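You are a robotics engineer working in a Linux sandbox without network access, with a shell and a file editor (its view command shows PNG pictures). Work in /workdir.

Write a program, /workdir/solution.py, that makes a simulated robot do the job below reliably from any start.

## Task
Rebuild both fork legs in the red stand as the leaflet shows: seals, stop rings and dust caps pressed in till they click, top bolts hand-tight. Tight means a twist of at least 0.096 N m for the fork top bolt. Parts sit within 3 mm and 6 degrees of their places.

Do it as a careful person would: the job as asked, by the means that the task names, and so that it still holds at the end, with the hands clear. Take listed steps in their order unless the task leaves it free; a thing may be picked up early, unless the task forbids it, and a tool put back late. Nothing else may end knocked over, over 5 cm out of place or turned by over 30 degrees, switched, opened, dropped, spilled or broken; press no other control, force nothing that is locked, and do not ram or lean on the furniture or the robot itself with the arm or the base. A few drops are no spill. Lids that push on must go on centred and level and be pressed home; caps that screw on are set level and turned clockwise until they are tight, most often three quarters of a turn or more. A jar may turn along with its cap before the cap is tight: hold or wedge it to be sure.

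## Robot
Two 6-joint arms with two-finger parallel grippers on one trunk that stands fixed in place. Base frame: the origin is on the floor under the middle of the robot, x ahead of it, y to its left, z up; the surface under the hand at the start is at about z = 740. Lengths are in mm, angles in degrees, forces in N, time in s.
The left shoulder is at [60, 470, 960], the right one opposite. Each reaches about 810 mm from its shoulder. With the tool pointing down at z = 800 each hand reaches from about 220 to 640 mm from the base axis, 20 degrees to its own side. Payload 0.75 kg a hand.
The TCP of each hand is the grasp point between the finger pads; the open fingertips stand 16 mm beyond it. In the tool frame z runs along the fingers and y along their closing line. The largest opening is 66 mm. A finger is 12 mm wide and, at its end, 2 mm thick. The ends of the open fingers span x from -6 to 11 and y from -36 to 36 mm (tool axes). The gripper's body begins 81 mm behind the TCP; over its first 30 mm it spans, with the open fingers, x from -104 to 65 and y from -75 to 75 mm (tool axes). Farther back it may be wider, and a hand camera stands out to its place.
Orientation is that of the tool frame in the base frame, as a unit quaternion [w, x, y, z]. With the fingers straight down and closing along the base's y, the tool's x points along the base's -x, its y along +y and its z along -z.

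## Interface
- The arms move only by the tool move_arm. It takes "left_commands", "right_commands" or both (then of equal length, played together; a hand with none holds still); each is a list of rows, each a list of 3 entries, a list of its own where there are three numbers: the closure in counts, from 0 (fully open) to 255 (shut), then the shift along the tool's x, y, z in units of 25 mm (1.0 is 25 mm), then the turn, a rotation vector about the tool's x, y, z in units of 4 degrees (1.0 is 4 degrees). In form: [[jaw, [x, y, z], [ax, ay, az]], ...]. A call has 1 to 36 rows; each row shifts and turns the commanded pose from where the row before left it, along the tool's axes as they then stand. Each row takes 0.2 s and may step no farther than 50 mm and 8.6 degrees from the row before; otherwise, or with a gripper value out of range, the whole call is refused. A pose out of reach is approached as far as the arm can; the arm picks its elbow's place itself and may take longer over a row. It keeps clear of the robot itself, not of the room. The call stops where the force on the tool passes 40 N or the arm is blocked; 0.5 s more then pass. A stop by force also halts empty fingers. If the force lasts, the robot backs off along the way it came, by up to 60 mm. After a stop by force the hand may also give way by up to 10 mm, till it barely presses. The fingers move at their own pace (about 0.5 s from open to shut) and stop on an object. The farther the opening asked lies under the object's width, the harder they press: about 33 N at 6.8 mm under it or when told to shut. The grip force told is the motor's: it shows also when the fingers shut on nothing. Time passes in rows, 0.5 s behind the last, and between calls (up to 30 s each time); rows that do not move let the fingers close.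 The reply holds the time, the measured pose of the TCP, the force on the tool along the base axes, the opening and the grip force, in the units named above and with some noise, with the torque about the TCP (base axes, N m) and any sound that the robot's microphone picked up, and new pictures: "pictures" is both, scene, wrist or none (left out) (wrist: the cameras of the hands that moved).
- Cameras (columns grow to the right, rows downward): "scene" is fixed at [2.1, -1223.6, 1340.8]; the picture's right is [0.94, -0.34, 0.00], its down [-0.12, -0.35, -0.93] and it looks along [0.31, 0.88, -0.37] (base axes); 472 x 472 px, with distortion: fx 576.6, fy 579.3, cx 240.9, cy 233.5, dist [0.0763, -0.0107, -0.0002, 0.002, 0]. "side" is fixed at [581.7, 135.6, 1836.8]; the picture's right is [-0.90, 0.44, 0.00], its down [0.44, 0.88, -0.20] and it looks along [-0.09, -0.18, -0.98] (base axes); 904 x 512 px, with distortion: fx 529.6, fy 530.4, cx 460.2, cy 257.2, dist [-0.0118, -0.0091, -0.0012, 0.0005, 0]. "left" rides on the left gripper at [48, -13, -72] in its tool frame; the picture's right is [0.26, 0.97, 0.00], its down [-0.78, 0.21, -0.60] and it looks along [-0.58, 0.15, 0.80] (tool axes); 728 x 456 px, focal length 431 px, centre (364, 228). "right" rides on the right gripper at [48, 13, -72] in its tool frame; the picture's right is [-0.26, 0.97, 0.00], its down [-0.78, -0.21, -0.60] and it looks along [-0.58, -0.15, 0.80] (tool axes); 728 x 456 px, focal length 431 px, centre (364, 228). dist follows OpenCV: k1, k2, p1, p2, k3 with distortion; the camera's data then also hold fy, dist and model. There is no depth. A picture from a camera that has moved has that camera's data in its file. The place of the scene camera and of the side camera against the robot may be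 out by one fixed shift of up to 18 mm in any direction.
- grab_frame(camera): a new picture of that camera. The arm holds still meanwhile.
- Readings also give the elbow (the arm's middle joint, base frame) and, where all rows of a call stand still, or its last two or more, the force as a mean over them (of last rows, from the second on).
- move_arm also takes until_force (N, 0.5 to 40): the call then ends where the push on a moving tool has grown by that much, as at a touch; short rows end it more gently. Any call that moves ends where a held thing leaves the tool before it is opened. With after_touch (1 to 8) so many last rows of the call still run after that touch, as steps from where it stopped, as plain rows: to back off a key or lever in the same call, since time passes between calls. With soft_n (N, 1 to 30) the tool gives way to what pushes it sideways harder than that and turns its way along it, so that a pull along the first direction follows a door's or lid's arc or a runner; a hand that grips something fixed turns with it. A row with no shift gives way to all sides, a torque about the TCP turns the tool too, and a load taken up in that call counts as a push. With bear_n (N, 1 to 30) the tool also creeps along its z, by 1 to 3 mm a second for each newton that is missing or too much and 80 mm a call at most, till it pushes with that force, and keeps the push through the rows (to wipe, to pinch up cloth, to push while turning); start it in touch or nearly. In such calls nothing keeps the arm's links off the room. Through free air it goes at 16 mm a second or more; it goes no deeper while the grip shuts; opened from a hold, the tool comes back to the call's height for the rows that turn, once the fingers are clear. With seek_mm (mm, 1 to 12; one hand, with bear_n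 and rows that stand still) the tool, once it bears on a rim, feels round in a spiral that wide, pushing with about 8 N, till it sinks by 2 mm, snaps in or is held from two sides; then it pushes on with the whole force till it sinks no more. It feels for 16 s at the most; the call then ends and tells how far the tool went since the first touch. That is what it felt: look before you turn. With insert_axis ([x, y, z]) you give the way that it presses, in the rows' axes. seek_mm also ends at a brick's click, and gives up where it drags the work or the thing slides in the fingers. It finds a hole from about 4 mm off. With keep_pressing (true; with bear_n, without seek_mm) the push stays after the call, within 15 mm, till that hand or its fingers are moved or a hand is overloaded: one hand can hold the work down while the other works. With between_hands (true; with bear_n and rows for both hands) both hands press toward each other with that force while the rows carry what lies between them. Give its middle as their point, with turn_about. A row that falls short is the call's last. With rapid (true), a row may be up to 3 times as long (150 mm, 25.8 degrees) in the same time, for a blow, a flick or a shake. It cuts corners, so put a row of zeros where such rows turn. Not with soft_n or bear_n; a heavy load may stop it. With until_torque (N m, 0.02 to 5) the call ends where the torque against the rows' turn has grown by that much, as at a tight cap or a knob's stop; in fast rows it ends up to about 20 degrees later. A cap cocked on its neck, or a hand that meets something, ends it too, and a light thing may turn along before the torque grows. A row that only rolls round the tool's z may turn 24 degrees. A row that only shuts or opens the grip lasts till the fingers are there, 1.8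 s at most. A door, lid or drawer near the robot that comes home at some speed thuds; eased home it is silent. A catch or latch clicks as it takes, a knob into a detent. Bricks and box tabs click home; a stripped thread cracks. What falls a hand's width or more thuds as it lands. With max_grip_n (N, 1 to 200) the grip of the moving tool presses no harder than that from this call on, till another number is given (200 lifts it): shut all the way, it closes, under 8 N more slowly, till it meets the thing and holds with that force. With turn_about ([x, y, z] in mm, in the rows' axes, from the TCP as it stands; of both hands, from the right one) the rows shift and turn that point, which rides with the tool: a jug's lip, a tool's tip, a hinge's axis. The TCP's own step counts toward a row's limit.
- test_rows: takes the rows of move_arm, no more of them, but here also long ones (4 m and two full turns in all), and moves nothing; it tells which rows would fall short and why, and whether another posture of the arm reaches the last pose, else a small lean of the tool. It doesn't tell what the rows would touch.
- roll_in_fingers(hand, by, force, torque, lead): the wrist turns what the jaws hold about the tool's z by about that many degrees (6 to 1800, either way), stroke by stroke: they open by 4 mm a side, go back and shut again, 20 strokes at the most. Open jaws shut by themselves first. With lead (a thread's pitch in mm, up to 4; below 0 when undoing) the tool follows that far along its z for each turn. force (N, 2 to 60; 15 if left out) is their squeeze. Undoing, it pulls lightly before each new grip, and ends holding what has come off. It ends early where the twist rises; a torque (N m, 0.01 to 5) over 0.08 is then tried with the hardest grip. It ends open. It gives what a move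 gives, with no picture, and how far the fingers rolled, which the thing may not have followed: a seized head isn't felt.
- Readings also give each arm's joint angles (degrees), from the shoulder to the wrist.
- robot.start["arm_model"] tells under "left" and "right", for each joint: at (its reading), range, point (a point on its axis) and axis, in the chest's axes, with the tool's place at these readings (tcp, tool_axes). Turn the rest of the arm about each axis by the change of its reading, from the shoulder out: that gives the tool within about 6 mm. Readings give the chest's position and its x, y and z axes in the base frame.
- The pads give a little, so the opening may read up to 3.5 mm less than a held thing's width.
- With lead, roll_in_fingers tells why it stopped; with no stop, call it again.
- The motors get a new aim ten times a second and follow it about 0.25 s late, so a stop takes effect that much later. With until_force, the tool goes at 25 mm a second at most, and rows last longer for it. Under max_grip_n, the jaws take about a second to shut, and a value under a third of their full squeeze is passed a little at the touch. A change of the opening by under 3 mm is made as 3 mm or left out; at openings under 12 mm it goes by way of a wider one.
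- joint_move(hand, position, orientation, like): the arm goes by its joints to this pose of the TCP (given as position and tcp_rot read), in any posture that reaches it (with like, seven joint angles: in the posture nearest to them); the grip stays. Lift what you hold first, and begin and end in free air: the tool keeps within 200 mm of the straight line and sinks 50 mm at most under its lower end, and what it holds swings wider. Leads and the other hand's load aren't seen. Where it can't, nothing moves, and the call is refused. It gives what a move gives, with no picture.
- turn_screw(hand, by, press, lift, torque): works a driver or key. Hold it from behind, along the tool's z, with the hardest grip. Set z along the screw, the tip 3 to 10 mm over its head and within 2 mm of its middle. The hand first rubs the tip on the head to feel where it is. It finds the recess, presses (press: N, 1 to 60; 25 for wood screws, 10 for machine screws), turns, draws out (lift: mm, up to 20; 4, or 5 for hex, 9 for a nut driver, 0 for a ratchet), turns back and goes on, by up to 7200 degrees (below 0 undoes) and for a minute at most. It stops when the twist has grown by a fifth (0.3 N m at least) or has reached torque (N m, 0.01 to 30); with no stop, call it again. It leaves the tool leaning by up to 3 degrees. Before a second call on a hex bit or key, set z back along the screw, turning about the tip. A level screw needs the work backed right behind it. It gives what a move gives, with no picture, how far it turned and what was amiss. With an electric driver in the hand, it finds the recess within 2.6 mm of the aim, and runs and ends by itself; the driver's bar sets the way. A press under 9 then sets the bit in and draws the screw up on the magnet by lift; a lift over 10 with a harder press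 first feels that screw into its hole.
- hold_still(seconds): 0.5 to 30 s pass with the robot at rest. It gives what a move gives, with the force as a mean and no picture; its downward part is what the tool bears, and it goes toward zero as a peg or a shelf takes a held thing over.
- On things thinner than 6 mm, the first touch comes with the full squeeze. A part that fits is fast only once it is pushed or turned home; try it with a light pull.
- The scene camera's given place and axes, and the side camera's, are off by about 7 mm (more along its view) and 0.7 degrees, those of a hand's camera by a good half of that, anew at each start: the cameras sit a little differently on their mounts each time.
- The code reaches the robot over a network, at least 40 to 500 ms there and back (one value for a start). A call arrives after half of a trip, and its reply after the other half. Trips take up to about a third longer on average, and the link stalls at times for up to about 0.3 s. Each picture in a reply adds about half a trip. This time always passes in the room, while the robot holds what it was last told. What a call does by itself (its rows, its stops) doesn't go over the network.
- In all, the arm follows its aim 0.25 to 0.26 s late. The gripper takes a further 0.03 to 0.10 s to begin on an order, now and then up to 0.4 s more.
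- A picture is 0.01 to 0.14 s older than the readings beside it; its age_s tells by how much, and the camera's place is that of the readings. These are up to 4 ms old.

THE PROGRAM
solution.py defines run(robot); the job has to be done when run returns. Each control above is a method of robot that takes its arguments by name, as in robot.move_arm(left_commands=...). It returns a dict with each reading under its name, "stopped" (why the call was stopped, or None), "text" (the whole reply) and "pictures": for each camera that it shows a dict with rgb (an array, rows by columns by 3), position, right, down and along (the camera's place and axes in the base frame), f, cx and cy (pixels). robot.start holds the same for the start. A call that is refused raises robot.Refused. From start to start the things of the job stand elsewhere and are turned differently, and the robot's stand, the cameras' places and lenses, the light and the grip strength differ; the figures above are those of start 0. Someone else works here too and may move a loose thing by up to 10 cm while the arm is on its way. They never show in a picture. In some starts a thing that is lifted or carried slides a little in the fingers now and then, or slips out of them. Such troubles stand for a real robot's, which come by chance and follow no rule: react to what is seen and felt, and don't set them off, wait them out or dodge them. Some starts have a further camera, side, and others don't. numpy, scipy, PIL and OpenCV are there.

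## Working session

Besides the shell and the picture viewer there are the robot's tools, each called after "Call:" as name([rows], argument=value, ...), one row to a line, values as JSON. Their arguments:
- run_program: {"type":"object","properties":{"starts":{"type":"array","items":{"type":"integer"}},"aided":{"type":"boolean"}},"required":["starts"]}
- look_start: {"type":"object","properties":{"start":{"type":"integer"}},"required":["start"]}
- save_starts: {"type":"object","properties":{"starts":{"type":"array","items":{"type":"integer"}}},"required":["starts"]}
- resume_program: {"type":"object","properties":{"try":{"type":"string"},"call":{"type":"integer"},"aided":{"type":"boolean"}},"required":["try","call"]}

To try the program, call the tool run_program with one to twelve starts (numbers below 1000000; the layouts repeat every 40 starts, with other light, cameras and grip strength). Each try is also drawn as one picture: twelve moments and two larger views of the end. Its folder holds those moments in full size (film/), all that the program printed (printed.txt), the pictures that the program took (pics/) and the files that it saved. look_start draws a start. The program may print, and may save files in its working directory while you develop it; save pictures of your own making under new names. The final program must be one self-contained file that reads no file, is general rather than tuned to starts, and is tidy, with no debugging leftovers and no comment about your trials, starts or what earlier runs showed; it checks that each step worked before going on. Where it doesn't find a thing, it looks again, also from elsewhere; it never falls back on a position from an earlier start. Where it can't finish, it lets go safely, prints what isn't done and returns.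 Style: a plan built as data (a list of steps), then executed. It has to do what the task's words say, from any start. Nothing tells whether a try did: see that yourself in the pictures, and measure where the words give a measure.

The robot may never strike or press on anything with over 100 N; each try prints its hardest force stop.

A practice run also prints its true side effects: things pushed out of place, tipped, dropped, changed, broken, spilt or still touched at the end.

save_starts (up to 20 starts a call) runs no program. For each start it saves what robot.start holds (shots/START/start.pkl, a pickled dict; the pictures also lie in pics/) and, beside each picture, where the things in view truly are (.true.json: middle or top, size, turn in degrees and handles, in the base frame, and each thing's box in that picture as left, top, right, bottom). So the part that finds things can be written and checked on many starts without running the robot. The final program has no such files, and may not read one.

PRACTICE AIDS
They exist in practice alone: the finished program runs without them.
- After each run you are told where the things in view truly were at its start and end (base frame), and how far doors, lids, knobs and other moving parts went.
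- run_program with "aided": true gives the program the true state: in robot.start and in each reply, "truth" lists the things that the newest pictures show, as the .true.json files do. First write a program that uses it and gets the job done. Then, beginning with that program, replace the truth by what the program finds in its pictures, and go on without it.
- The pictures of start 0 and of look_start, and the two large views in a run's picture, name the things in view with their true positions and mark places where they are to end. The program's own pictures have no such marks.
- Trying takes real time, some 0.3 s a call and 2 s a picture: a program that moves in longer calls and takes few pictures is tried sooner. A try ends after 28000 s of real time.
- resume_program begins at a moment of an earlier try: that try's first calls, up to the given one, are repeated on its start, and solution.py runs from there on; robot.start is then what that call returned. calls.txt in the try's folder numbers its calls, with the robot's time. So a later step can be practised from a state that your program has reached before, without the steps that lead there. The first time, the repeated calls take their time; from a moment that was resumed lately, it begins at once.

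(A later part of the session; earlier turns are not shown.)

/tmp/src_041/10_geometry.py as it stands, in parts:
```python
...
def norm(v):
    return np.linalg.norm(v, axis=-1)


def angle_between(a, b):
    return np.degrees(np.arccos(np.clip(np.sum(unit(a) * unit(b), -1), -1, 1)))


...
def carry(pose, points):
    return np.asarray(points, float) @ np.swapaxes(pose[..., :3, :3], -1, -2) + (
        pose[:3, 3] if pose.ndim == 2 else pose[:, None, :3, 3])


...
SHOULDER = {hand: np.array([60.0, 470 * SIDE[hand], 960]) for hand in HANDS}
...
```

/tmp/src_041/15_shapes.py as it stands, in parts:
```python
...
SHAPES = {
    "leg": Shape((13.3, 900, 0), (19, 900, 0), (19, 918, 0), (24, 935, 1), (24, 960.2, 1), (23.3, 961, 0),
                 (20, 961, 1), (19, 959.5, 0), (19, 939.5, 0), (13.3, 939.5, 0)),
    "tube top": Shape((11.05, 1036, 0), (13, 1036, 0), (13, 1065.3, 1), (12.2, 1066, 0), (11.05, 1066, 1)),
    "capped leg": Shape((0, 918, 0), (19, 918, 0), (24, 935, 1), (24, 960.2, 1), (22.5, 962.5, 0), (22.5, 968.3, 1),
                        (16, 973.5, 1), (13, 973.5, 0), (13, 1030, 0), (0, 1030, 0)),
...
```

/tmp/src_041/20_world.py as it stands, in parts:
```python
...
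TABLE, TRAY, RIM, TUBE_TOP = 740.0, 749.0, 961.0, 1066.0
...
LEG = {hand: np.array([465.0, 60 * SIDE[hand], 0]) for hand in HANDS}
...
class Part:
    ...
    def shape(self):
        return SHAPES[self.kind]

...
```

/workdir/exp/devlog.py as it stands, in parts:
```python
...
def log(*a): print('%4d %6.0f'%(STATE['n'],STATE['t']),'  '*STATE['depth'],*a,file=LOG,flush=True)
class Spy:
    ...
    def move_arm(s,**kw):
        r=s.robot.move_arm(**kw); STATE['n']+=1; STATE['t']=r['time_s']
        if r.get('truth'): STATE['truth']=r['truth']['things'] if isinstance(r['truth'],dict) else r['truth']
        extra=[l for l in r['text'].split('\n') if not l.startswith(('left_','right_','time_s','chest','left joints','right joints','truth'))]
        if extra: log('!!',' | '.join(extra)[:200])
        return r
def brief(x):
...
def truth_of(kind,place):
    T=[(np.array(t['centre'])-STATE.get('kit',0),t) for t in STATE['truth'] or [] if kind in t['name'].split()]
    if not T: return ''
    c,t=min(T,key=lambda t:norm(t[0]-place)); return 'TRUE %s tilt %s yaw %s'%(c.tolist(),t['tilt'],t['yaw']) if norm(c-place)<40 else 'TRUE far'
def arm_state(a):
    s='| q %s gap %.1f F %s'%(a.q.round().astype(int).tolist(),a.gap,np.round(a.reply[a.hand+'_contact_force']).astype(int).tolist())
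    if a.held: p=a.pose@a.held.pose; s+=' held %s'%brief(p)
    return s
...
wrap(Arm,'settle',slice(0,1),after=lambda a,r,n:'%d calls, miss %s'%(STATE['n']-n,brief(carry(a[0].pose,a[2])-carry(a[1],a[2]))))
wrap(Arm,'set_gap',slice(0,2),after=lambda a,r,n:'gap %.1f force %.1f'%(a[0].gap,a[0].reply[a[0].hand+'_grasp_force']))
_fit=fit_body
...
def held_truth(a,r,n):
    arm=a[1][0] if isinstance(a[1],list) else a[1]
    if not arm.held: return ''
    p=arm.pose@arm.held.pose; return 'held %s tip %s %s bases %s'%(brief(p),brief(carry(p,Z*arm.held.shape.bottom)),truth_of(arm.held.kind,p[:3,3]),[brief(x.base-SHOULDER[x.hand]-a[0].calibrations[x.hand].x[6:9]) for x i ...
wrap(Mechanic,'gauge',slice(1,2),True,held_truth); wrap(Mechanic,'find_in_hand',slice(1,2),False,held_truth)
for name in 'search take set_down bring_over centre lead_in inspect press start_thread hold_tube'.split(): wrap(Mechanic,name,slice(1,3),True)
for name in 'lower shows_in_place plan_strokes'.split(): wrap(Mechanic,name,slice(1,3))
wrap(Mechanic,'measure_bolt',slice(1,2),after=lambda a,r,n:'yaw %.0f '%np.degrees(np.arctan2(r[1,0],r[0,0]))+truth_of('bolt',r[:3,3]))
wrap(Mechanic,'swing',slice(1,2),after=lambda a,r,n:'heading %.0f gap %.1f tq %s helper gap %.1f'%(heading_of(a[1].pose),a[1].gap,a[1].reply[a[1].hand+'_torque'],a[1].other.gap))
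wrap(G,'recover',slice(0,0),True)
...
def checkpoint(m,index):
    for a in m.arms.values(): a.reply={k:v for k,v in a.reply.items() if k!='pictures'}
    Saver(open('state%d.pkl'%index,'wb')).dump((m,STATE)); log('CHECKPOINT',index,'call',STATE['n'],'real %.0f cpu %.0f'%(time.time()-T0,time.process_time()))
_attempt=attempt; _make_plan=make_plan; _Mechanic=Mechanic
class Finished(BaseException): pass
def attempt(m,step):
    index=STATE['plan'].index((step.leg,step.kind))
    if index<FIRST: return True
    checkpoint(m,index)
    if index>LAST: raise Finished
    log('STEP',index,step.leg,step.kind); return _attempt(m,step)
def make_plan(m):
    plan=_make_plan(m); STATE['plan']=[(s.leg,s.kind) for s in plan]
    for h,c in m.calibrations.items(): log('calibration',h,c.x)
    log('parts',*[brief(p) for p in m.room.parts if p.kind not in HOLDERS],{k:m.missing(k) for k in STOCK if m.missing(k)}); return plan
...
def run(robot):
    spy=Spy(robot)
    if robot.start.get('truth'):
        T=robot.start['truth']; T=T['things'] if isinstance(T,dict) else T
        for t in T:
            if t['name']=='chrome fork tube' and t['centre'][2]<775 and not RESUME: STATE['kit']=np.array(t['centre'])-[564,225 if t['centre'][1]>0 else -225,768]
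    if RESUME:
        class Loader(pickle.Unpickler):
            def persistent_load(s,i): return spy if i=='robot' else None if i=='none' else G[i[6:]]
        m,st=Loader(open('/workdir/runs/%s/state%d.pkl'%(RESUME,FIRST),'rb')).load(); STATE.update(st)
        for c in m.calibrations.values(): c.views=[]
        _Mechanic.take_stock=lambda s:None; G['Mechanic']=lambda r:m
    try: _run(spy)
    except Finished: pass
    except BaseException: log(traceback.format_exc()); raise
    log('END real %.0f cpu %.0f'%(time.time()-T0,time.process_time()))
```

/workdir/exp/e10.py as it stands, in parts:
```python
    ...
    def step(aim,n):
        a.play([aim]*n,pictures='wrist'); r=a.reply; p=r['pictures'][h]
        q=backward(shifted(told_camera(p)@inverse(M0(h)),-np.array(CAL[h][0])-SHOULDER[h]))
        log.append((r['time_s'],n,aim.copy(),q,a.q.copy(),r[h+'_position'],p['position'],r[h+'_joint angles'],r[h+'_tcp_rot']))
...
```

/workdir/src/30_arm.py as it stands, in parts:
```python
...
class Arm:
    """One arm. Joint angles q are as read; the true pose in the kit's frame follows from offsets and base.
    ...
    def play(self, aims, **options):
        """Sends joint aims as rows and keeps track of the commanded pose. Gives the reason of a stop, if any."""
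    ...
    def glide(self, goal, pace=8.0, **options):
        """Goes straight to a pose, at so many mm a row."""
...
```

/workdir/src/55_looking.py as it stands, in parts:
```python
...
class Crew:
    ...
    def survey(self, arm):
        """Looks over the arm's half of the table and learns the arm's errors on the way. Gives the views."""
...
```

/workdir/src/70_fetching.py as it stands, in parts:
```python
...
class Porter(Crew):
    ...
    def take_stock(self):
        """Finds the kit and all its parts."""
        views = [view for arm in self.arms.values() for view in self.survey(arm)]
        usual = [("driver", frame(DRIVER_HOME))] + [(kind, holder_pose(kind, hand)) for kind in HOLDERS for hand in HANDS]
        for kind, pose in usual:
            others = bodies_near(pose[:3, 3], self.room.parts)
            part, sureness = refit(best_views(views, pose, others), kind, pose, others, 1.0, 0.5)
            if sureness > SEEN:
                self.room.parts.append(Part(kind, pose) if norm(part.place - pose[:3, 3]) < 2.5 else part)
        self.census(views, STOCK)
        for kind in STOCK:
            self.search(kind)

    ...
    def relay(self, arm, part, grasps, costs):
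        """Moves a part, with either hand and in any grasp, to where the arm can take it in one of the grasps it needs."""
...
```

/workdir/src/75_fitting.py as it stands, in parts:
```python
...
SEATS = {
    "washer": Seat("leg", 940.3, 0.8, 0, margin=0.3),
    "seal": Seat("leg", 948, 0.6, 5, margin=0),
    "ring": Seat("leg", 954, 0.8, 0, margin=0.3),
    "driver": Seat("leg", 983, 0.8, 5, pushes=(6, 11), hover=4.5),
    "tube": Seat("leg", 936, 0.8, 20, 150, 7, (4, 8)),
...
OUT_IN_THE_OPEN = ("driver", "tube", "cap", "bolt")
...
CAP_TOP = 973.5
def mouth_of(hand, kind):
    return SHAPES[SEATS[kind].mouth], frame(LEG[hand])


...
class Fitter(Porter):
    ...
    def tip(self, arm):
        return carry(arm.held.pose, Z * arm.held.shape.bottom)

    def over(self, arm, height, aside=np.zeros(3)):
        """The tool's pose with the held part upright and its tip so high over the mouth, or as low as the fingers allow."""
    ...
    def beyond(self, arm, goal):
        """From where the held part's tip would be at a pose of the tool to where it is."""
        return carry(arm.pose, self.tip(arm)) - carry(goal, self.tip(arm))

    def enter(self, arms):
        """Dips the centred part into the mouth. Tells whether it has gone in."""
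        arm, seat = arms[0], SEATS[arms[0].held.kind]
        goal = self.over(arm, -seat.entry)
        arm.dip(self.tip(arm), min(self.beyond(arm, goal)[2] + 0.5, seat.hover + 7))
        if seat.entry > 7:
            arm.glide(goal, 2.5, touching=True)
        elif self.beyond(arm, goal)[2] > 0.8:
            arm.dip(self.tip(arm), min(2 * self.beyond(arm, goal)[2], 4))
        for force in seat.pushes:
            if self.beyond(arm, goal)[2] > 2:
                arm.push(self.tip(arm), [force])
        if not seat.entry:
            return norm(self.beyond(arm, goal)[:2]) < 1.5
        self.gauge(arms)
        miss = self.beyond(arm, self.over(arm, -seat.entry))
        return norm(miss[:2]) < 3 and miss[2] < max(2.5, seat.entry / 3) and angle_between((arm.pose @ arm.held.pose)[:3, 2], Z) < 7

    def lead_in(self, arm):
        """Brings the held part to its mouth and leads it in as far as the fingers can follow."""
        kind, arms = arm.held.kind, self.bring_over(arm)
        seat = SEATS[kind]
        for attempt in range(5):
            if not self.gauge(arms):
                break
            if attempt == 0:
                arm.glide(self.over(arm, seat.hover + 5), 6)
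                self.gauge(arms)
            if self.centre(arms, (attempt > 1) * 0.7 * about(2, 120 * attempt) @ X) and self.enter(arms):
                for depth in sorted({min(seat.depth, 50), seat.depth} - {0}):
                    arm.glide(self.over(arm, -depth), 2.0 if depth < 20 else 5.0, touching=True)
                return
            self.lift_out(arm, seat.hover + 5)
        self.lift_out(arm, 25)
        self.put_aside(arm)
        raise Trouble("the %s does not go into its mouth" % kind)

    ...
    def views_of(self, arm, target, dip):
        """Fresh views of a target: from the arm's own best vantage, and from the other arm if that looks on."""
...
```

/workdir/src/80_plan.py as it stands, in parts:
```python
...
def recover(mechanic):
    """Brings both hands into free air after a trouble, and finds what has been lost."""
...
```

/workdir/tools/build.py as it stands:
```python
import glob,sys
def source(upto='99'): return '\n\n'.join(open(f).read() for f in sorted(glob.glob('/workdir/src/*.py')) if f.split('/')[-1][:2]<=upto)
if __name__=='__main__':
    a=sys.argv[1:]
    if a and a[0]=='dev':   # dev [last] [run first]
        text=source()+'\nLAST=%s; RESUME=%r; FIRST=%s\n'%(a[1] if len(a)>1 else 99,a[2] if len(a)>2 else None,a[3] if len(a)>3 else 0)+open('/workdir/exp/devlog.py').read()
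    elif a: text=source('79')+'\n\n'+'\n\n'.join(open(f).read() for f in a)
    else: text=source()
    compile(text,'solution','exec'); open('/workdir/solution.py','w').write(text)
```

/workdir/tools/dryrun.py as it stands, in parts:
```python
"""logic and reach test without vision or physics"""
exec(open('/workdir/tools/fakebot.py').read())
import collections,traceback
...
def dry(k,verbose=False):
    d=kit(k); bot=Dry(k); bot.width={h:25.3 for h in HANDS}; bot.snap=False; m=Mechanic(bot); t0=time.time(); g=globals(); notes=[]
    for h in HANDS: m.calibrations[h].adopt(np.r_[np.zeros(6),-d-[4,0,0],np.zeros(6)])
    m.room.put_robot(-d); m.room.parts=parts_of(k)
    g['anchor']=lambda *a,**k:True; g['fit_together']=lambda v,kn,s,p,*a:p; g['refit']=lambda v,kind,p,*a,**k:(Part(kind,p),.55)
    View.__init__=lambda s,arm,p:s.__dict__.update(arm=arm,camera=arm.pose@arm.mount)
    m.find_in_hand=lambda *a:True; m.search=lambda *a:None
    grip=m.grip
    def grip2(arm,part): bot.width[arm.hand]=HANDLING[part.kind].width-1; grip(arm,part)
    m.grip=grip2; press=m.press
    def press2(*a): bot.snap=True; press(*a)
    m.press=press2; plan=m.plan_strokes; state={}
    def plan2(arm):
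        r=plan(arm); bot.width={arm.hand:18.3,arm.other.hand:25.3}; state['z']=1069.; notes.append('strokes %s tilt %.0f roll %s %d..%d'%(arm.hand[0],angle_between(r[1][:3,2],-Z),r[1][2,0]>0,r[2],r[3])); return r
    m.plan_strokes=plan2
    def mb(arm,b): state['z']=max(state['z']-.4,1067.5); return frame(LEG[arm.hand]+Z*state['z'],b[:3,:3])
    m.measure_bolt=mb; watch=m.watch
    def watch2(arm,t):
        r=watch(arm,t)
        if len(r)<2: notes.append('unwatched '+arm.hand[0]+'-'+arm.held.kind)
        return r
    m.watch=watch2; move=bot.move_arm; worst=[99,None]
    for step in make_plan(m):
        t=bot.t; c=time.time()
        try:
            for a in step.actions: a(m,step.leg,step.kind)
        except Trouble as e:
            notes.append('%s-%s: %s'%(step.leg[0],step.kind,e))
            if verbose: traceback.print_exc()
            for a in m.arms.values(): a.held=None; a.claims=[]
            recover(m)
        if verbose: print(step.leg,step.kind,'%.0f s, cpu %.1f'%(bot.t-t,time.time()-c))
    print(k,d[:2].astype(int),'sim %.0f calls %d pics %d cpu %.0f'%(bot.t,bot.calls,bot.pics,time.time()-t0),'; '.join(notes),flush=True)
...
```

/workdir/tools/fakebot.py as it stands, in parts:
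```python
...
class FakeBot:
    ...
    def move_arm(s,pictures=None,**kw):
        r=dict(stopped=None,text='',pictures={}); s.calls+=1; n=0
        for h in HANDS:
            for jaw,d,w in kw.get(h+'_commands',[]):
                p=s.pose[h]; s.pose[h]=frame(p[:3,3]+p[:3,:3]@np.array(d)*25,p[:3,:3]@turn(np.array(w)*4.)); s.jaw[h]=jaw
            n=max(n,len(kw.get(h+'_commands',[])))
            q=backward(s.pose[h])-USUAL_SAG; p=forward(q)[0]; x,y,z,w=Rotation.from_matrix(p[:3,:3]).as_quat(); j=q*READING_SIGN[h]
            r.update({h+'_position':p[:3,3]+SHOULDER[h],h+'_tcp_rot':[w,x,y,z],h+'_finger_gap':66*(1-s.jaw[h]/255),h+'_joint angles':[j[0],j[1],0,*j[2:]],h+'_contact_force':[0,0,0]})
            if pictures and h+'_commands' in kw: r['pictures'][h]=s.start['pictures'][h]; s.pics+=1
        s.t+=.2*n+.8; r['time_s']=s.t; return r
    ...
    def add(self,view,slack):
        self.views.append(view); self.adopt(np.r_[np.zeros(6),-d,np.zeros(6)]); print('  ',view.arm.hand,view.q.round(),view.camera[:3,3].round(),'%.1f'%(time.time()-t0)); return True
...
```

```bash
cd /workdir; cat > tools/ed.py <<'E'
def sub(path,old,new):
    path=path if path.startswith('/') else '/workdir/'+path
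    s=open(path).read(); assert s.count(old)==1,(path,s.count(old),old[:60]); open(path,'w').write(s.replace(old,new))
def between(path,first,last,new):
    path=path if path.startswith('/') else '/workdir/'+path
    s=open(path).read(); a=s.index(first); b=len(s) if last is None else s.index(last,a+1); open(path,'w').write(s[:a]+new+s[b:])
E
cd tools; python3 - <<'E'
from ed import *
p='src/75_fitting.py'
sub(p,'''        miss = self.beyond(arm, self.over(arm, -seat.entry))
        return norm(miss[:2]) < 3 and miss[2] < max(2.5, seat.entry / 3) and angle_between((arm.pose @ arm.held.pose)[:3, 2], Z) < 7
''','''        tip = carry(arm.pose, self.tip(arm)) - LEG[arm.hand] - Z * SHAPES[seat.mouth].top
        return norm(tip[:2]) < 3 and -tip[2] > 0.55 * seat.entry and angle_between((arm.pose @ arm.held.pose)[:3, 2], Z) < 7

    def lower(self, arm):
        """Leads the part that has entered farther down, as long as it follows."""
        depth = SEATS[arm.held.kind].depth
        for stage in np.linspace(0, depth, 1 + int(np.ceil(depth / 50)))[1:]:
            goal = self.over(arm, -stage)
            if arm.glide(goal, 2.0 if depth < 20 else 5.0, touching=True) or self.beyond(arm, goal)[2] > 10:
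                return
''')
sub(p,'''                for depth in sorted({min(seat.depth, 50), seat.depth} - {0}):
                    arm.glide(self.over(arm, -depth), 2.0 if depth < 20 else 5.0, touching=True)
                return
''','''                self.lower(arm)
                return
''')
sub('src/70_fetching.py','''        views = [view for arm in self.arms.values() for view in self.survey(arm)]
''','''        self.room.parts = []
        views = [view for arm in self.arms.values() for view in self.survey(arm)]
''')
p='exp/devlog.py'
sub(p,"'right joints','truth'))]","'right joints','truth','stops so far'))]\n        STATE['last']={k:v for k,v in r.items() if 'torque' in k}")
sub(p,"s='| q %s gap %.1f F %s'%(a.q.round().astype(int).tolist(),a.gap,np.round(a.reply[a.hand+'_contact_force']).astype(int).tolist())","s='| q %s gap %.1f/%.1f F %s'%(a.q.round().astype(int).tolist(),a.gap,a.grip_force,np.round(a.force).astype(int).tolist())")
sub(p,"a[0].reply[a[0].hand+'_grasp_force']))","a[0].grip_force))\nwrap(Arm,'dip',slice(2,3),after=lambda a,r,n:'point %s '%brief(carry(a[0].pose,a[1]))+arm_state(a[0]))\n_push=Arm.push\ndef push(s,point,forces):\n    play=s.play; seen=[]\n    def spy(*a,**k):\n        r=play(*a,**k); seen.append('%s z%.1f'%(np.round(s.force).astype(int).tolist(),carry(s.pose,point)[2])); return r\n    s.play=spy\n    try: _push(s,point,forces)\n    finally: del s.play; log('push',*seen)\nArm.push=push")
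sub(p,"""'search take set_down bring_over centre lead_in inspect press start_thread hold_tube'""","""'search take set_down relay bring_over centre enter lead_in inspect trace find_cap start_thread hold_tube'""")
sub(p,"'lower shows_in_place plan_strokes'","'plan_strokes'")
sub(p,"a[1].reply[a[1].hand+'_torque']","STATE['last'][a[1].hand+'_torque']")
sub(p,"    for a in m.arms.values(): a.reply={k:v for k,v in a.reply.items() if k!='pictures'}\n","")
between(p,"def attempt(m,step):","def make_plan","""def attempt(m,words,actions,*step):
    if not step: return True if RESUME and 'finding' in words else _attempt(m,words,actions)
    index=STATE['plan'].index(step)
    if index<FIRST or step[1] in SKIP: return True
    checkpoint(m,index)
    if index>LAST: raise Finished
    log('STEP',index,*step); r=_attempt(m,words,actions,*step); log('DONE' if r else 'FAILED',index,*step); return r
""")
sub(p,"_Mechanic.take_stock=lambda s:None; ","")
sub(p,"'held %s tip %s %s bases %s'%(brief(p),brief(carry(p,Z*arm.held.shape.bottom)),truth_of(arm.held.kind,p[:3,3]),[brief(x.base-SHOULDER[x.hand]-a[0].calibrations[x.hand].x[6:9]) for x in (arm,arm.other)])","'held %s tip %s %s bases %s'%(brief(p),brief(carry(p,Z*arm.held.shape.bottom)),truth_of(arm.held.kind,p[:3,3]),' '.join(brief(x.base-SHOULDER[x.hand]-a[0].calibrations[x.hand].x[6:9]) for x in (arm,arm.other)))")
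sub('tools/build.py',"FIRST=%s\\n'%(","FIRST=%s; SKIP=%r\\n'%(")
sub('tools/build.py',"a[3] if len(a)>3 else 0)","a[3] if len(a)>3 else 0,os.environ.get('SKIP','').split())")
sub('tools/build.py',"import glob,sys","import glob,sys,os")
sub('tools/fakebot.py',"h+'_contact_force':[0,0,0]","h+'_contact_force':[0,0,0],h+'_grasp_force':3")
p='tools/dryrun.py'
between(p,"    m.grip=grip2; press","plan=m.plan_strokes","""    m.grip=grip2
    def push(s,point,forces): bot.snap=len(forces)>1
    Arm.push=push
    def inspect(arm,part):
        leg=LEG[arm.hand]; kind=part.kind
        if kind=='tube': m.room.columns[arm.hand,'tube']=(leg,13,TUBE_TOP)
        m.views_of(arm,leg+Z*mouth_of(arm.hand,'cap' if kind=='tube' else kind)[0].top,35 if kind in OUT_IN_THE_OPEN else 65)
        if kind=='cap': m.cap_height[arm.hand]=965; m.room.columns[arm.hand,'cap']=(leg,20,CAP_TOP)
        if kind=='bolt': m.room.columns[arm.hand,'tube']=(leg,13,TUBE_TOP+19)
        m.fitted.add((arm.hand,kind)); return True
    m.inspect=inspect; relay=m.relay
    def relay2(arm,part,*a): notes.append('relay '+part.kind); return relay(arm,part,*a)
    m.relay=relay2; """)
sub(p,"            recover(m)\n","            try: recover(m)\n            except Trouble as e: notes.append('RECOVER %s'%e)\n")
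E
cd ..; python3 tools/build.py dev; cd tools; (OMP_NUM_THREADS=1 timeout 500 python3 dryrun.py -v 1 2>&1 | tail -40) & (OMP_NUM_THREADS=1 timeout 500 python3 dryrun.py 3 28 2>&1 | tail); wait
```

```text
Traceback (most recent call last):
  File "/workdir/tools/dryrun.py", line 62, in dry
    for a in step.actions: a(m,step.leg,step.kind)
                           ~^^^^^^^^^^^^^^^^^^^^^^
  File "<string>", line 2213, in screw_tight
  File "<string>", line 615, in glide
Trouble: the right arm cannot go straight to its goal
right washer 54 s, cpu 4.5
right seal 147 s, cpu 8.0
right ring 149 s, cpu 8.5
right tube 89 s, cpu 4.6
right cap 112 s, cpu 3.9
right damper 65 s, cpu 1.8
right spring 80 s, cpu 4.2
right spacer 59 s, cpu 3.8
right bolt 182 s, cpu 6.5
left washer 90 s, cpu 3.3
left seal 197 s, cpu 16.8
left ring 153 s, cpu 8.7
left tube 79 s, cpu 4.7
left cap 124 s, cpu 2.4
left damper 79 s, cpu 0.9
left spring 101 s, cpu 1.6
left spacer 58 s, cpu 1.1
left bolt 181 s, cpu 3.5
1 [   0 -100] sim 2000 calls 700 pics 284 cpu 89 strokes r tilt 55 roll False 129..12; r-bolt: the right arm cannot go straight to its goal; RECOVER the right arm cannot go straight to its goal; strokes l tilt 55 roll False -24..-84
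    if k!='-v': dry(int(k),'-v' in sys.argv)
                ~~~^^^^^^^^^^^^^^^^^^^^^^^^^
  File "/workdir/tools/dryrun.py", line 28, in dry
    d=kit(k); bot=Dry(k); bot.width={h:25.3 for h in HANDS}; bot.snap=False; m=Mechanic(bot); t0=time.time(); g=globals(); notes=[]
                                                                               ~~~~~~~~^^^^^
  File "<string>", line 1787, in __init__
  File "<string>", line 1530, in __init__
  File "<string>", line 1120, in __init__
  File "<string>", line 756, in open_mask
AttributeError: 'View' object has no attribute 'mask'
```

```bash
cd /workdir; ls; wc -l src/*.py; ls tools; ls runs | tail -5
```

```text
exp
pics
runs
shots
solution.py
src
start0
tools
view
   167 src/10_geometry.py
   101 src/15_shapes.py
    80 src/20_world.py
   325 src/30_arm.py
   237 src/40_vision.py
   150 src/50_calibration.py
   140 src/55_looking.py
   153 src/60_parts.py
   130 src/65_grasps.py
   229 src/70_fetching.py
   350 src/75_fitting.py
   132 src/78_screwing.py
    85 src/80_plan.py
  2279 total
__pycache__
armfit.py
build.py
caltest.py
defl.py
defl2.py
defl3.py
dev.py
dryrun.py
ed.py
fakebot.py
gauge.py
kin.py
kitfit.py
layouts.py
lg.sh
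lib.py
meas.py
mont.py
ortho.py
reach.py
rec.py
sfm.py
show.py
surveys.py
track.py
truths.py
040_start22
040_start28
040_start3
041_start0
041_start22
```

```bash
cd /workdir; cat src/00* src/10_geometry.py src/15_shapes.py src/20_world.py 2>/dev/null
```

```text
"""Rebuilds two fork legs with two soft arms and their hand cameras.

Lengths are in mm and angles in degrees. All places are given in the frame of the kit (tray and stand), which is
found anew at each start, together with the errors of each arm's joint readings and of its camera mount.
"""
import itertools
from dataclasses import dataclass

import cv2
import numpy as np
from scipy.optimize import least_squares
from scipy.spatial import ConvexHull
from scipy.spatial.distance import cdist
from scipy.spatial.transform import Rotation

# ---------------------------------------------------------------------------------------------------- geometry

X, Y, Z = np.eye(3)


def unit(v):
    v = np.asarray(v, float)
    return v / (np.linalg.norm(v, axis=-1, keepdims=True) + 1e-12)


def norm(v):
    return np.linalg.norm(v, axis=-1)


def angle_between(a, b):
    return np.degrees(np.arccos(np.clip(np.sum(unit(a) * unit(b), -1), -1, 1)))


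def about(axis, degrees):
    """Rotation matrices about the coordinate axis 0, 1 or 2, for one angle or an array of them."""
    a = np.radians(degrees)
    i, j = (axis + 1) % 3, (axis + 2) % 3
    m = np.zeros(np.shape(a) + (3, 3))
    m[..., axis, axis] = 1
    m[..., i, i] = m[..., j, j] = np.cos(a)
    m[..., j, i] = np.sin(a)
    m[..., i, j] = -np.sin(a)
    return m


def turn(vector):
    return cv2.Rodrigues(np.radians(np.asarray(vector, float)))[0]


def turn_vector(matrix):
    return Rotation.from_matrix(matrix).as_rotvec(degrees=True)


def turn_onto(a, b):
    """The shortest rotation that takes direction a to direction b."""
    return turn(unit(np.cross(a, b)) * angle_between(a, b))


def frame(position=(0, 0, 0), axes=np.eye(3)):
    position, axes = np.asarray(position, float), np.asarray(axes, float)
    m = np.zeros(np.broadcast_shapes(position.shape[:-1], axes.shape[:-2]) + (4, 4))
    m[..., :3, :3], m[..., :3, 3], m[..., 3, 3] = axes, position, 1
    return m


def frame_along(position, axis):
    """A frame whose z is the given axis."""
    z = unit(axis)
    x = unit(np.cross(Y if abs(z[1]) < 0.8 else X, z))
    return frame(position, np.c_[x, np.cross(z, x), z])


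def inverse(pose):
    axes = np.swapaxes(pose[..., :3, :3], -1, -2)
    return frame(-(axes @ pose[..., :3, 3:])[..., 0], axes)


def carry(pose, points):
    return np.asarray(points, float) @ np.swapaxes(pose[..., :3, :3], -1, -2) + (
        pose[:3, 3] if pose.ndim == 2 else pose[:, None, :3, 3])


def shifted(pose, by):
    return frame(pose[..., :3, 3] + by, pose[..., :3, :3])


def blend(a, b, share):
    return frame(a[:3, 3] + share * (b[:3, 3] - a[:3, 3]),
                 a[:3, :3] @ turn(share * turn_vector(a[:3, :3].T @ b[:3, :3])))


def leaning(heading, tilt, roll):
    """Tool axes: the fingers lean from straight down toward a heading; at roll 180 the camera is on top."""
    return about(2, heading) @ about(1, 180 - np.asarray(tilt, float)) @ about(2, roll)


def circle(radius, height=0.0, count=24):
    a = np.arange(count) * 2 * np.pi / count
    return np.c_[radius * np.cos(a), radius * np.sin(a), np.full(count, float(height))]


# ---------------------------------------------------------------------------------------------------- the robot's build

HANDS = ("left", "right")
SIDE = {"left": 1, "right": -1}
SHOULDER = {hand: np.array([60.0, 470 * SIDE[hand], 960]) for hand in HANDS}
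UPPER_ARM, FOREARM, WRIST_TO_TCP = np.array([60.0, 0, 300]), 300.0, 199.7
READING_SIGN = {"left": np.array([-1.0, 1, 1, -1, 1, -1]), "right": np.ones(6)}
JOINT_LOW = np.array([-120.0, -95, 24, -170, 9, -170])
JOINT_HIGH = np.array([120.0, 66, 165, 170, 118, 170])
FULL_GAP = 66.0


def forward(q):
    """Tool pose, elbow and wrist for joint angles, from the shoulder."""
    q = np.asarray(q, float)
    upper = about(2, q[..., 0]) @ about(1, q[..., 1])
    fore = upper @ about(1, q[..., 2])
    elbow = upper @ UPPER_ARM
    wrist = elbow + FOREARM * fore[..., 2]
    axes = fore @ about(2, q[..., 3]) @ about(1, q[..., 4]) @ about(2, q[..., 5])
    return frame(wrist + WRIST_TO_TCP * axes[..., 2], axes), elbow, wrist


def backward(pose):
    """Joint angles (elbow up, wrist bent forward) for tool poses given from the shoulder."""
    axes = pose[..., :3, :3]
    w = pose[..., :3, 3] - WRIST_TO_TCP * axes[..., 2]
    upper, d = norm(UPPER_ARM), norm(w)
    waist = np.degrees(np.arctan2(w[..., 1], w[..., 0]))
    slope = np.degrees(np.arctan2(norm(w[..., :2]), w[..., 2]))
    at_shoulder = np.degrees(np.arccos(np.clip((upper ** 2 + d * d - FOREARM ** 2) / (2 * upper * d), -1, 1)))
    at_wrist = np.degrees(np.arccos(np.clip((FOREARM ** 2 + d * d - upper ** 2) / (2 * FOREARM * d), -1, 1)))
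    shoulder = slope - at_shoulder - np.degrees(np.arctan2(UPPER_ARM[0], UPPER_ARM[2]))
    m = np.swapaxes(about(2, waist) @ about(1, slope + at_wrist), -1, -2) @ axes
    return np.stack([waist, shoulder, slope + at_wrist - shoulder,
                     np.degrees(np.arctan2(m[..., 1, 2], m[..., 0, 2])),
                     np.degrees(np.arccos(np.clip(m[..., 2, 2], -1, 1))),
                     np.degrees(np.arctan2(m[..., 2, 1], -m[..., 2, 0]))], -1)


def joint_room(q):
    """How many degrees the tightest joint has left; below 0 the pose is out of reach."""
    return np.minimum(q - JOINT_LOW, JOINT_HIGH - q).min(-1)


def jacobian(q):
    """Shift (mm) and turn (degrees) of the tool for a degree of each joint."""
    poses = forward(np.vstack([q, q + 1e-3 * np.eye(6)]))[0]
    return 1e3 * np.c_[poses[1:, :3, 3] - poses[0, :3, 3], turn_vector(poses[1:, :3, :3] @ poses[0, :3, :3].T)].T


def finger_balls(gap):
    """Balls (x, y, z, radius) on the faces of both fingers, in the tool frame."""
    tip = np.array([[-1.3, 0, 15.8], [8.5, 0, 15.8], [8.5, 2.2, 15.8], [-1.3, 2.2, 15.8]])
    root = np.array([[-24.0, 6, -47], [24, 6, -47], [21, 27, -47], [-21, 27, -47]])
    rings = [tip + (root - tip) * share for share in (0, 0.08, 0.17, 0.3, 0.45, 0.62, 0.8, 1)]
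    one = np.vstack(rings + [(ring + np.roll(ring, 1, 0)) / 2 for ring in rings[3:]])
    one = np.vstack([np.c_[one, np.zeros(len(one))], [[x, 16, -56, 12] for x in (-16, 0, 17)]]) + [0, gap / 2, 0, 0]
    return np.vstack([one, one * [1, -1, 1, 1]])


BODY_BALLS = np.array(
    [[x, y, -87, 14] for x in (-9, 9) for y in range(-63, 64, 21)]
    + [[x, y, z, 13] for x, z in ((-32, -91), (-52, -98), (-72, -102), (-93, -106), (-102, -112)) for y in (-12, 12)]
    + [[x, y, z, 13] for x, z in ((30, -90), (48, -83), (52, -100), (32, -112)) for y in (-18, 0, 18)]
    + [[0, 0, z, 34] for z in (-125, -155, -185, -205)], float)
# ---------------------------------------------------------------------------------------------------- turned shapes

def line_points(a, b, spacing):
    a, b = np.asarray(a, float), np.asarray(b, float)
    count = max(2, int(norm(b - a) / spacing))
    return a + (b - a) * ((np.arange(count) + 0.5) / count)[:, None], np.tile(unit(b - a), (count, 1))


def joined(pieces):
    return np.vstack([p for p, _ in pieces]), np.vstack([t for _, t in pieces])


class Shape:
    """A body of revolution about z. Its profile lists (radius, height, whether that circle shows as an edge)."""
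    CELL = 0.2
    round_up_to = np.inf

    def __init__(self, *profile, pitch=0.0):
        self.profile, self.pitch = np.array(profile, float), pitch
        self.radius, self.bottom, self.top = self.profile[:, 0].max(), self.profile[:, 1].min(), self.profile[:, 1].max()
        self.length = self.top - self.bottom
        self.spacing = max(1.2, self.length / 60)
        corners = np.rint((self.profile[:, :2] - [0, self.bottom]) / self.CELL).astype(np.int32) + [0, 4]
        solid = np.zeros((corners[:, 1].max() + 5, corners[:, 0].max() + 5), np.uint8)
        self.solid = cv2.erode(cv2.fillPoly(solid, [corners], 1), np.ones((5, 5), np.uint8)) > 0

    def hit(self, eye, points):
        """The height at which the line from the eye to each point meets the body first, or nan. All in the body's frame."""
        way = eye - points
        square, mixed = (way[:, :2] ** 2).sum(1) + 1e-9, (way[:, :2] * points[:, :2]).sum(1)
        root = np.sqrt(np.maximum(mixed ** 2 - square * ((points[:, :2] ** 2).sum(1) - self.radius ** 2), 0))
        ends = np.sort((np.array([self.bottom, self.top]) - points[:, 2:]) / (way[:, 2:] + 1e-9), 1)
        enter = np.maximum(np.maximum((-mixed - root) / square, ends[:, 0]), 0)
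        leave = np.minimum(np.minimum((root - mixed) / square, ends[:, 1]), 1)
        near = leave > enter
        t = enter[near, None] + (leave - enter)[near, None] * np.linspace(1, 0.01, 28) ** 1.5
        p = points[near, None] + t[..., None] * way[near, None]
        rows = np.clip(np.rint((p[..., 2] - self.bottom) / self.CELL).astype(int) + 4, 0, len(self.solid) - 1)
        columns = np.minimum(np.rint(norm(p[..., :2]) / self.CELL).astype(int), self.solid.shape[1] - 1)
        inside = self.solid[rows, columns]
        heights = np.full(len(points), np.nan)
        heights[near] = np.where(inside.any(1), p[np.arange(len(p)), inside.argmax(1), 2], np.nan)
        return heights

    def hides(self, eye, points):
        return np.isfinite(self.hit(eye, points))

    def edges(self, eye):
        """Points and tangents of the circles and outlines that the body itself does not hide from the eye."""
        pieces = []
        for (r, z, shown), (next_r, next_z, _) in zip(self.profile, np.roll(self.profile, -1, 0)):
            if shown:
                points = circle(r, z, 64)
                pieces.append((points, np.cross(Z, points) / r))
            if next_z - z > 1.6 and r > 0 and z < self.round_up_to:
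                cosine = (r + (next_r - r) / (next_z - z) * (eye[2] - z)) / (norm(eye[:2]) + 1e-9)
                for side in (-1, 1) if abs(cosine) < 0.97 else ():
                    out = about(2, side * np.degrees(np.arccos(cosine))) @ unit(eye * [1, 1, 0])
                    pieces.append(line_points(r * out + Z * z, next_r * out + Z * next_z, self.spacing))
        points, tangents = joined(pieces)
        clear = ~self.hides(eye, points)
        return points[clear], tangents[clear]


class HexHeaded(Shape):
    """A turned shape with a chamfered hexagon on top, one corner of it along x."""
    round_up_to, CORNER, CHAMFER, TOP_CORNER = 1.0, 11.2, 1.0, 10.3

    def edges(self, eye):
        foot, shoulder = circle(self.CORNER, 1.5, 6), circle(self.CORNER, self.top - self.CHAMFER, 6)
        top = circle(self.TOP_CORNER, self.top, 6)
        facing = ((eye - foot) * (foot + np.roll(foot, -1, 0)) * [1, 1, 0]).sum(1) > 0
        lines = [(top[k - 1], top[k]) for k in range(6)] + [(shoulder[k - 1], shoulder[k]) for k in range(6)]
        lines += [(foot[k - 1], foot[k]) for k in range(6) if facing[k - 1]]
        lines += [(foot[k], shoulder[k]) for k in range(6) if facing[k] or facing[k - 1]]
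        points, tangents = joined([line_points(a, b, self.spacing) for a, b in lines])
        clear = ~self.hides(eye, points)
        return joined([super().edges(eye), (points[clear], tangents[clear])])


SHAPES = {
    "leg": Shape((13.3, 900, 0), (19, 900, 0), (19, 918, 0), (24, 935, 1), (24, 960.2, 1), (23.3, 961, 0),
                 (20, 961, 1), (19, 959.5, 0), (19, 939.5, 0), (13.3, 939.5, 0)),
    "tube top": Shape((11.05, 1036, 0), (13, 1036, 0), (13, 1065.3, 1), (12.2, 1066, 0), (11.05, 1066, 1)),
    "capped leg": Shape((0, 918, 0), (19, 918, 0), (24, 935, 1), (24, 960.2, 1), (22.5, 962.5, 0), (22.5, 968.3, 1),
                        (16, 973.5, 1), (13, 973.5, 0), (13, 1030, 0), (0, 1030, 0)),
    "driver": Shape((0, -30, 0), (17.7, -30, 1), (17.7, 18, 0), (21, 18, 1), (21, 28.5, 1), (19.25, 30, 1), (0, 30, 0)),
    "washer": Shape((13.9, -0.8, 0), (18, -0.8, 0), (18, 0.8, 1), (13.9, 0.8, 1)),
    "seal": Shape((13.4, -5, 1), (18.5, -5, 1), (18.5, 5, 1), (14.45, 5, 1), (13.4, 3, 0)),
    "ring": Shape((16.9, -0.6, 0), (17.95, -0.6, 0), (17.95, 0, 1), (16.9, 0, 1)),
    "tube": Shape((11, -130, 0), (12.2, -129.6, 1), (13, -128.8, 0), (13.05, -126.3, 1), (13.05, -111, 1), (13, -111, 0),
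                  (13, 129.3, 1), (12.2, 130, 0), (11.05, 130, 1)),
    "cap": Shape((13.5, -8.5, 1), (17.6, -8.5, 1), (18.3, -7.5, 0), (18.3, -2.5, 0), (22.5, -2.5, 1), (22.5, 3.3, 1),
                 (16, 8.5, 1), (13.5, 8.5, 1)),
    "damper": Shape((0, -50, 0), (6.1, -50, 1), (6.1, 38, 0), (10.2, 38, 1), (10.3, 41.5, 1), (10.3, 46.5, 1),
                    (10, 50, 1), (0, 50, 0)),
    "spring": Shape((6.8, -59.4, 0), (8.5, -60, 1), (9, -59, 0), (9, 59.2, 1), (8.5, 60, 0), (6.8, 59.4, 1), pitch=7.5),
    "spacer": Shape((7.2, -13, 1), (10, -13, 1), (10, 13, 1), (7.1, 13, 1)),
    "bolt": HexHeaded((0, -12.5, 0), (9.6, -12.5, 1), (10.42, -11.7, 0), (10.42, -1.2, 0), (13, -1.2, 1), (13, 0.9, 1),
                      (12.3, 1.5, 0), (9.9, 1.5, 0), (9.9, 11.5, 0), (9.0, 12.5, 0), (0, 12.5, 0)),
}
# ---------------------------------------------------------------------------------------------------- the kit

TABLE, TRAY, RIM, TUBE_TOP = 740.0, 749.0, 961.0, 1066.0
TRAY_LOW, TRAY_HIGH = np.array([290.0, -380]), np.array([600.0, 380])
LEG = {hand: np.array([465.0, 60 * SIDE[hand], 0]) for hand in HANDS}
HOLDERS = {"washer": (327, 135, 763.6), "ring": (327, 270, 763.6), "damper": (394, 180, 761), "spring": (504, 200, 764),
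           "tube": (564, 225.5, 768)}
DRIVER_HOME = np.array([335.0, 0, 779])

# Boxes as (least x, most x, least y, most y, top); those of the second list stand on both sides of the stand.
BOXES = [(150, 1300, -1000, 1000, TABLE), (290, 600, -380, 380, TRAY), (400, 530, -100, 100, 761),
         (440, 490, -98, 98, 800), (420, 510, -78, 78, 915),
         (622, 900, -700, -45, 780), (640, 900, -700, -45, 840), (667, 900, -700, -45, 900), (695, 900, -700, -45, 1015)]
PAIRED_BOXES = [(290, 600, 380, 390, 767), (382, 406, 139, 151, 758), (382, 406, 194, 206, 758), (490, 518, 154, 166, 760),
                (490, 518, 234, 246, 760), (547, 581, 129, 141, 763), (547, 581, 309, 321, 763)]
BOXES += PAIRED_BOXES + [(x0, x1, -y1, -y0, top) for x0, x1, y0, y1, top in PAIRED_BOXES]


def floor_at(xy):
    return np.where(np.all((xy[..., :2] > TRAY_LOW) & (xy[..., :2] < TRAY_HIGH), -1), TRAY, TABLE)


def holder_pose(kind, hand):
    """Where the kit keeps a part: rings flat on their posts, rods level with their tops pointing outward."""
    return frame(np.multiply(HOLDERS[kind], [1, SIDE[hand], 1]), about(0, 0 if kind in ("washer", "ring") else -90 * SIDE[hand]))


@dataclass(eq=False)
class Part:
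    kind: str
    pose: np.ndarray

    @property
    def shape(self):
        return SHAPES[self.kind]

    @property
    def place(self):
        return self.pose[:3, 3]


class Room:
    """What the arms have to keep clear of: boxes, upright columns and the loose parts."""
    FAR = 110.0

    def __init__(self):
        self.parts = []
        self.columns = {(hand, "leg"): (LEG[hand], 24, RIM) for hand in HANDS}
        self.columns.update({(hand, kind): (holder_pose(kind, hand)[:3, 3], SHAPES[kind].radius - 1, 762)
                             for hand in HANDS for kind in ("washer", "ring")})
        self.put_robot(np.zeros(3))

    def put_robot(self, origin):
        self.boxes = BOXES + [(origin[0] - 300, origin[0] + 180, origin[1] - 640, origin[1] + 640, 828)]
        self.columns.update({(hand, "foot"): (origin + SHOULDER[hand], 100, 900) for hand in HANDS})

    def distance(self, points, skip=()):
        """Distance of each point from the nearest thing, up to FAR."""
        flat = points.reshape(-1, 3).astype(np.float32)
        order = np.argsort(flat[:, 2])
        x, y, z = flat[order].T.copy()
        nearest = np.full(len(z), self.FAR, np.float32)

        def meet(count, *gaps):
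            outside = np.sqrt(sum(np.maximum(gap, 0) ** 2 for gap in gaps))
            nearest[:count] = np.minimum(nearest[:count], outside + np.minimum(np.maximum.reduce(gaps), 0))

        for x0, x1, y0, y1, top in self.boxes:
            n = np.searchsorted(z, top + self.FAR)
            meet(n, np.maximum(x0 - x[:n], x[:n] - x1), np.maximum(y0 - y[:n], y[:n] - y1), z[:n] - top)
        for name, (centre, radius, top) in self.columns.items():
            n = np.searchsorted(z, top + self.FAR) * (name not in skip)
            meet(n, np.hypot(x[:n] - centre[0], y[:n] - centre[1]) - radius, z[:n] - top)
        for part in self.parts:
            n = np.searchsorted(z, part.place[2] + 30 + self.FAR) * (part not in skip)
            local = carry(inverse(part.pose), flat[order[:n]])
            meet(n, norm(local[:, :2]) - part.shape.radius, np.abs(local[:, 2]) - part.shape.top)
        result = np.empty_like(nearest)
        result[order] = nearest
        return result.reshape(points.shape[:-1])
```

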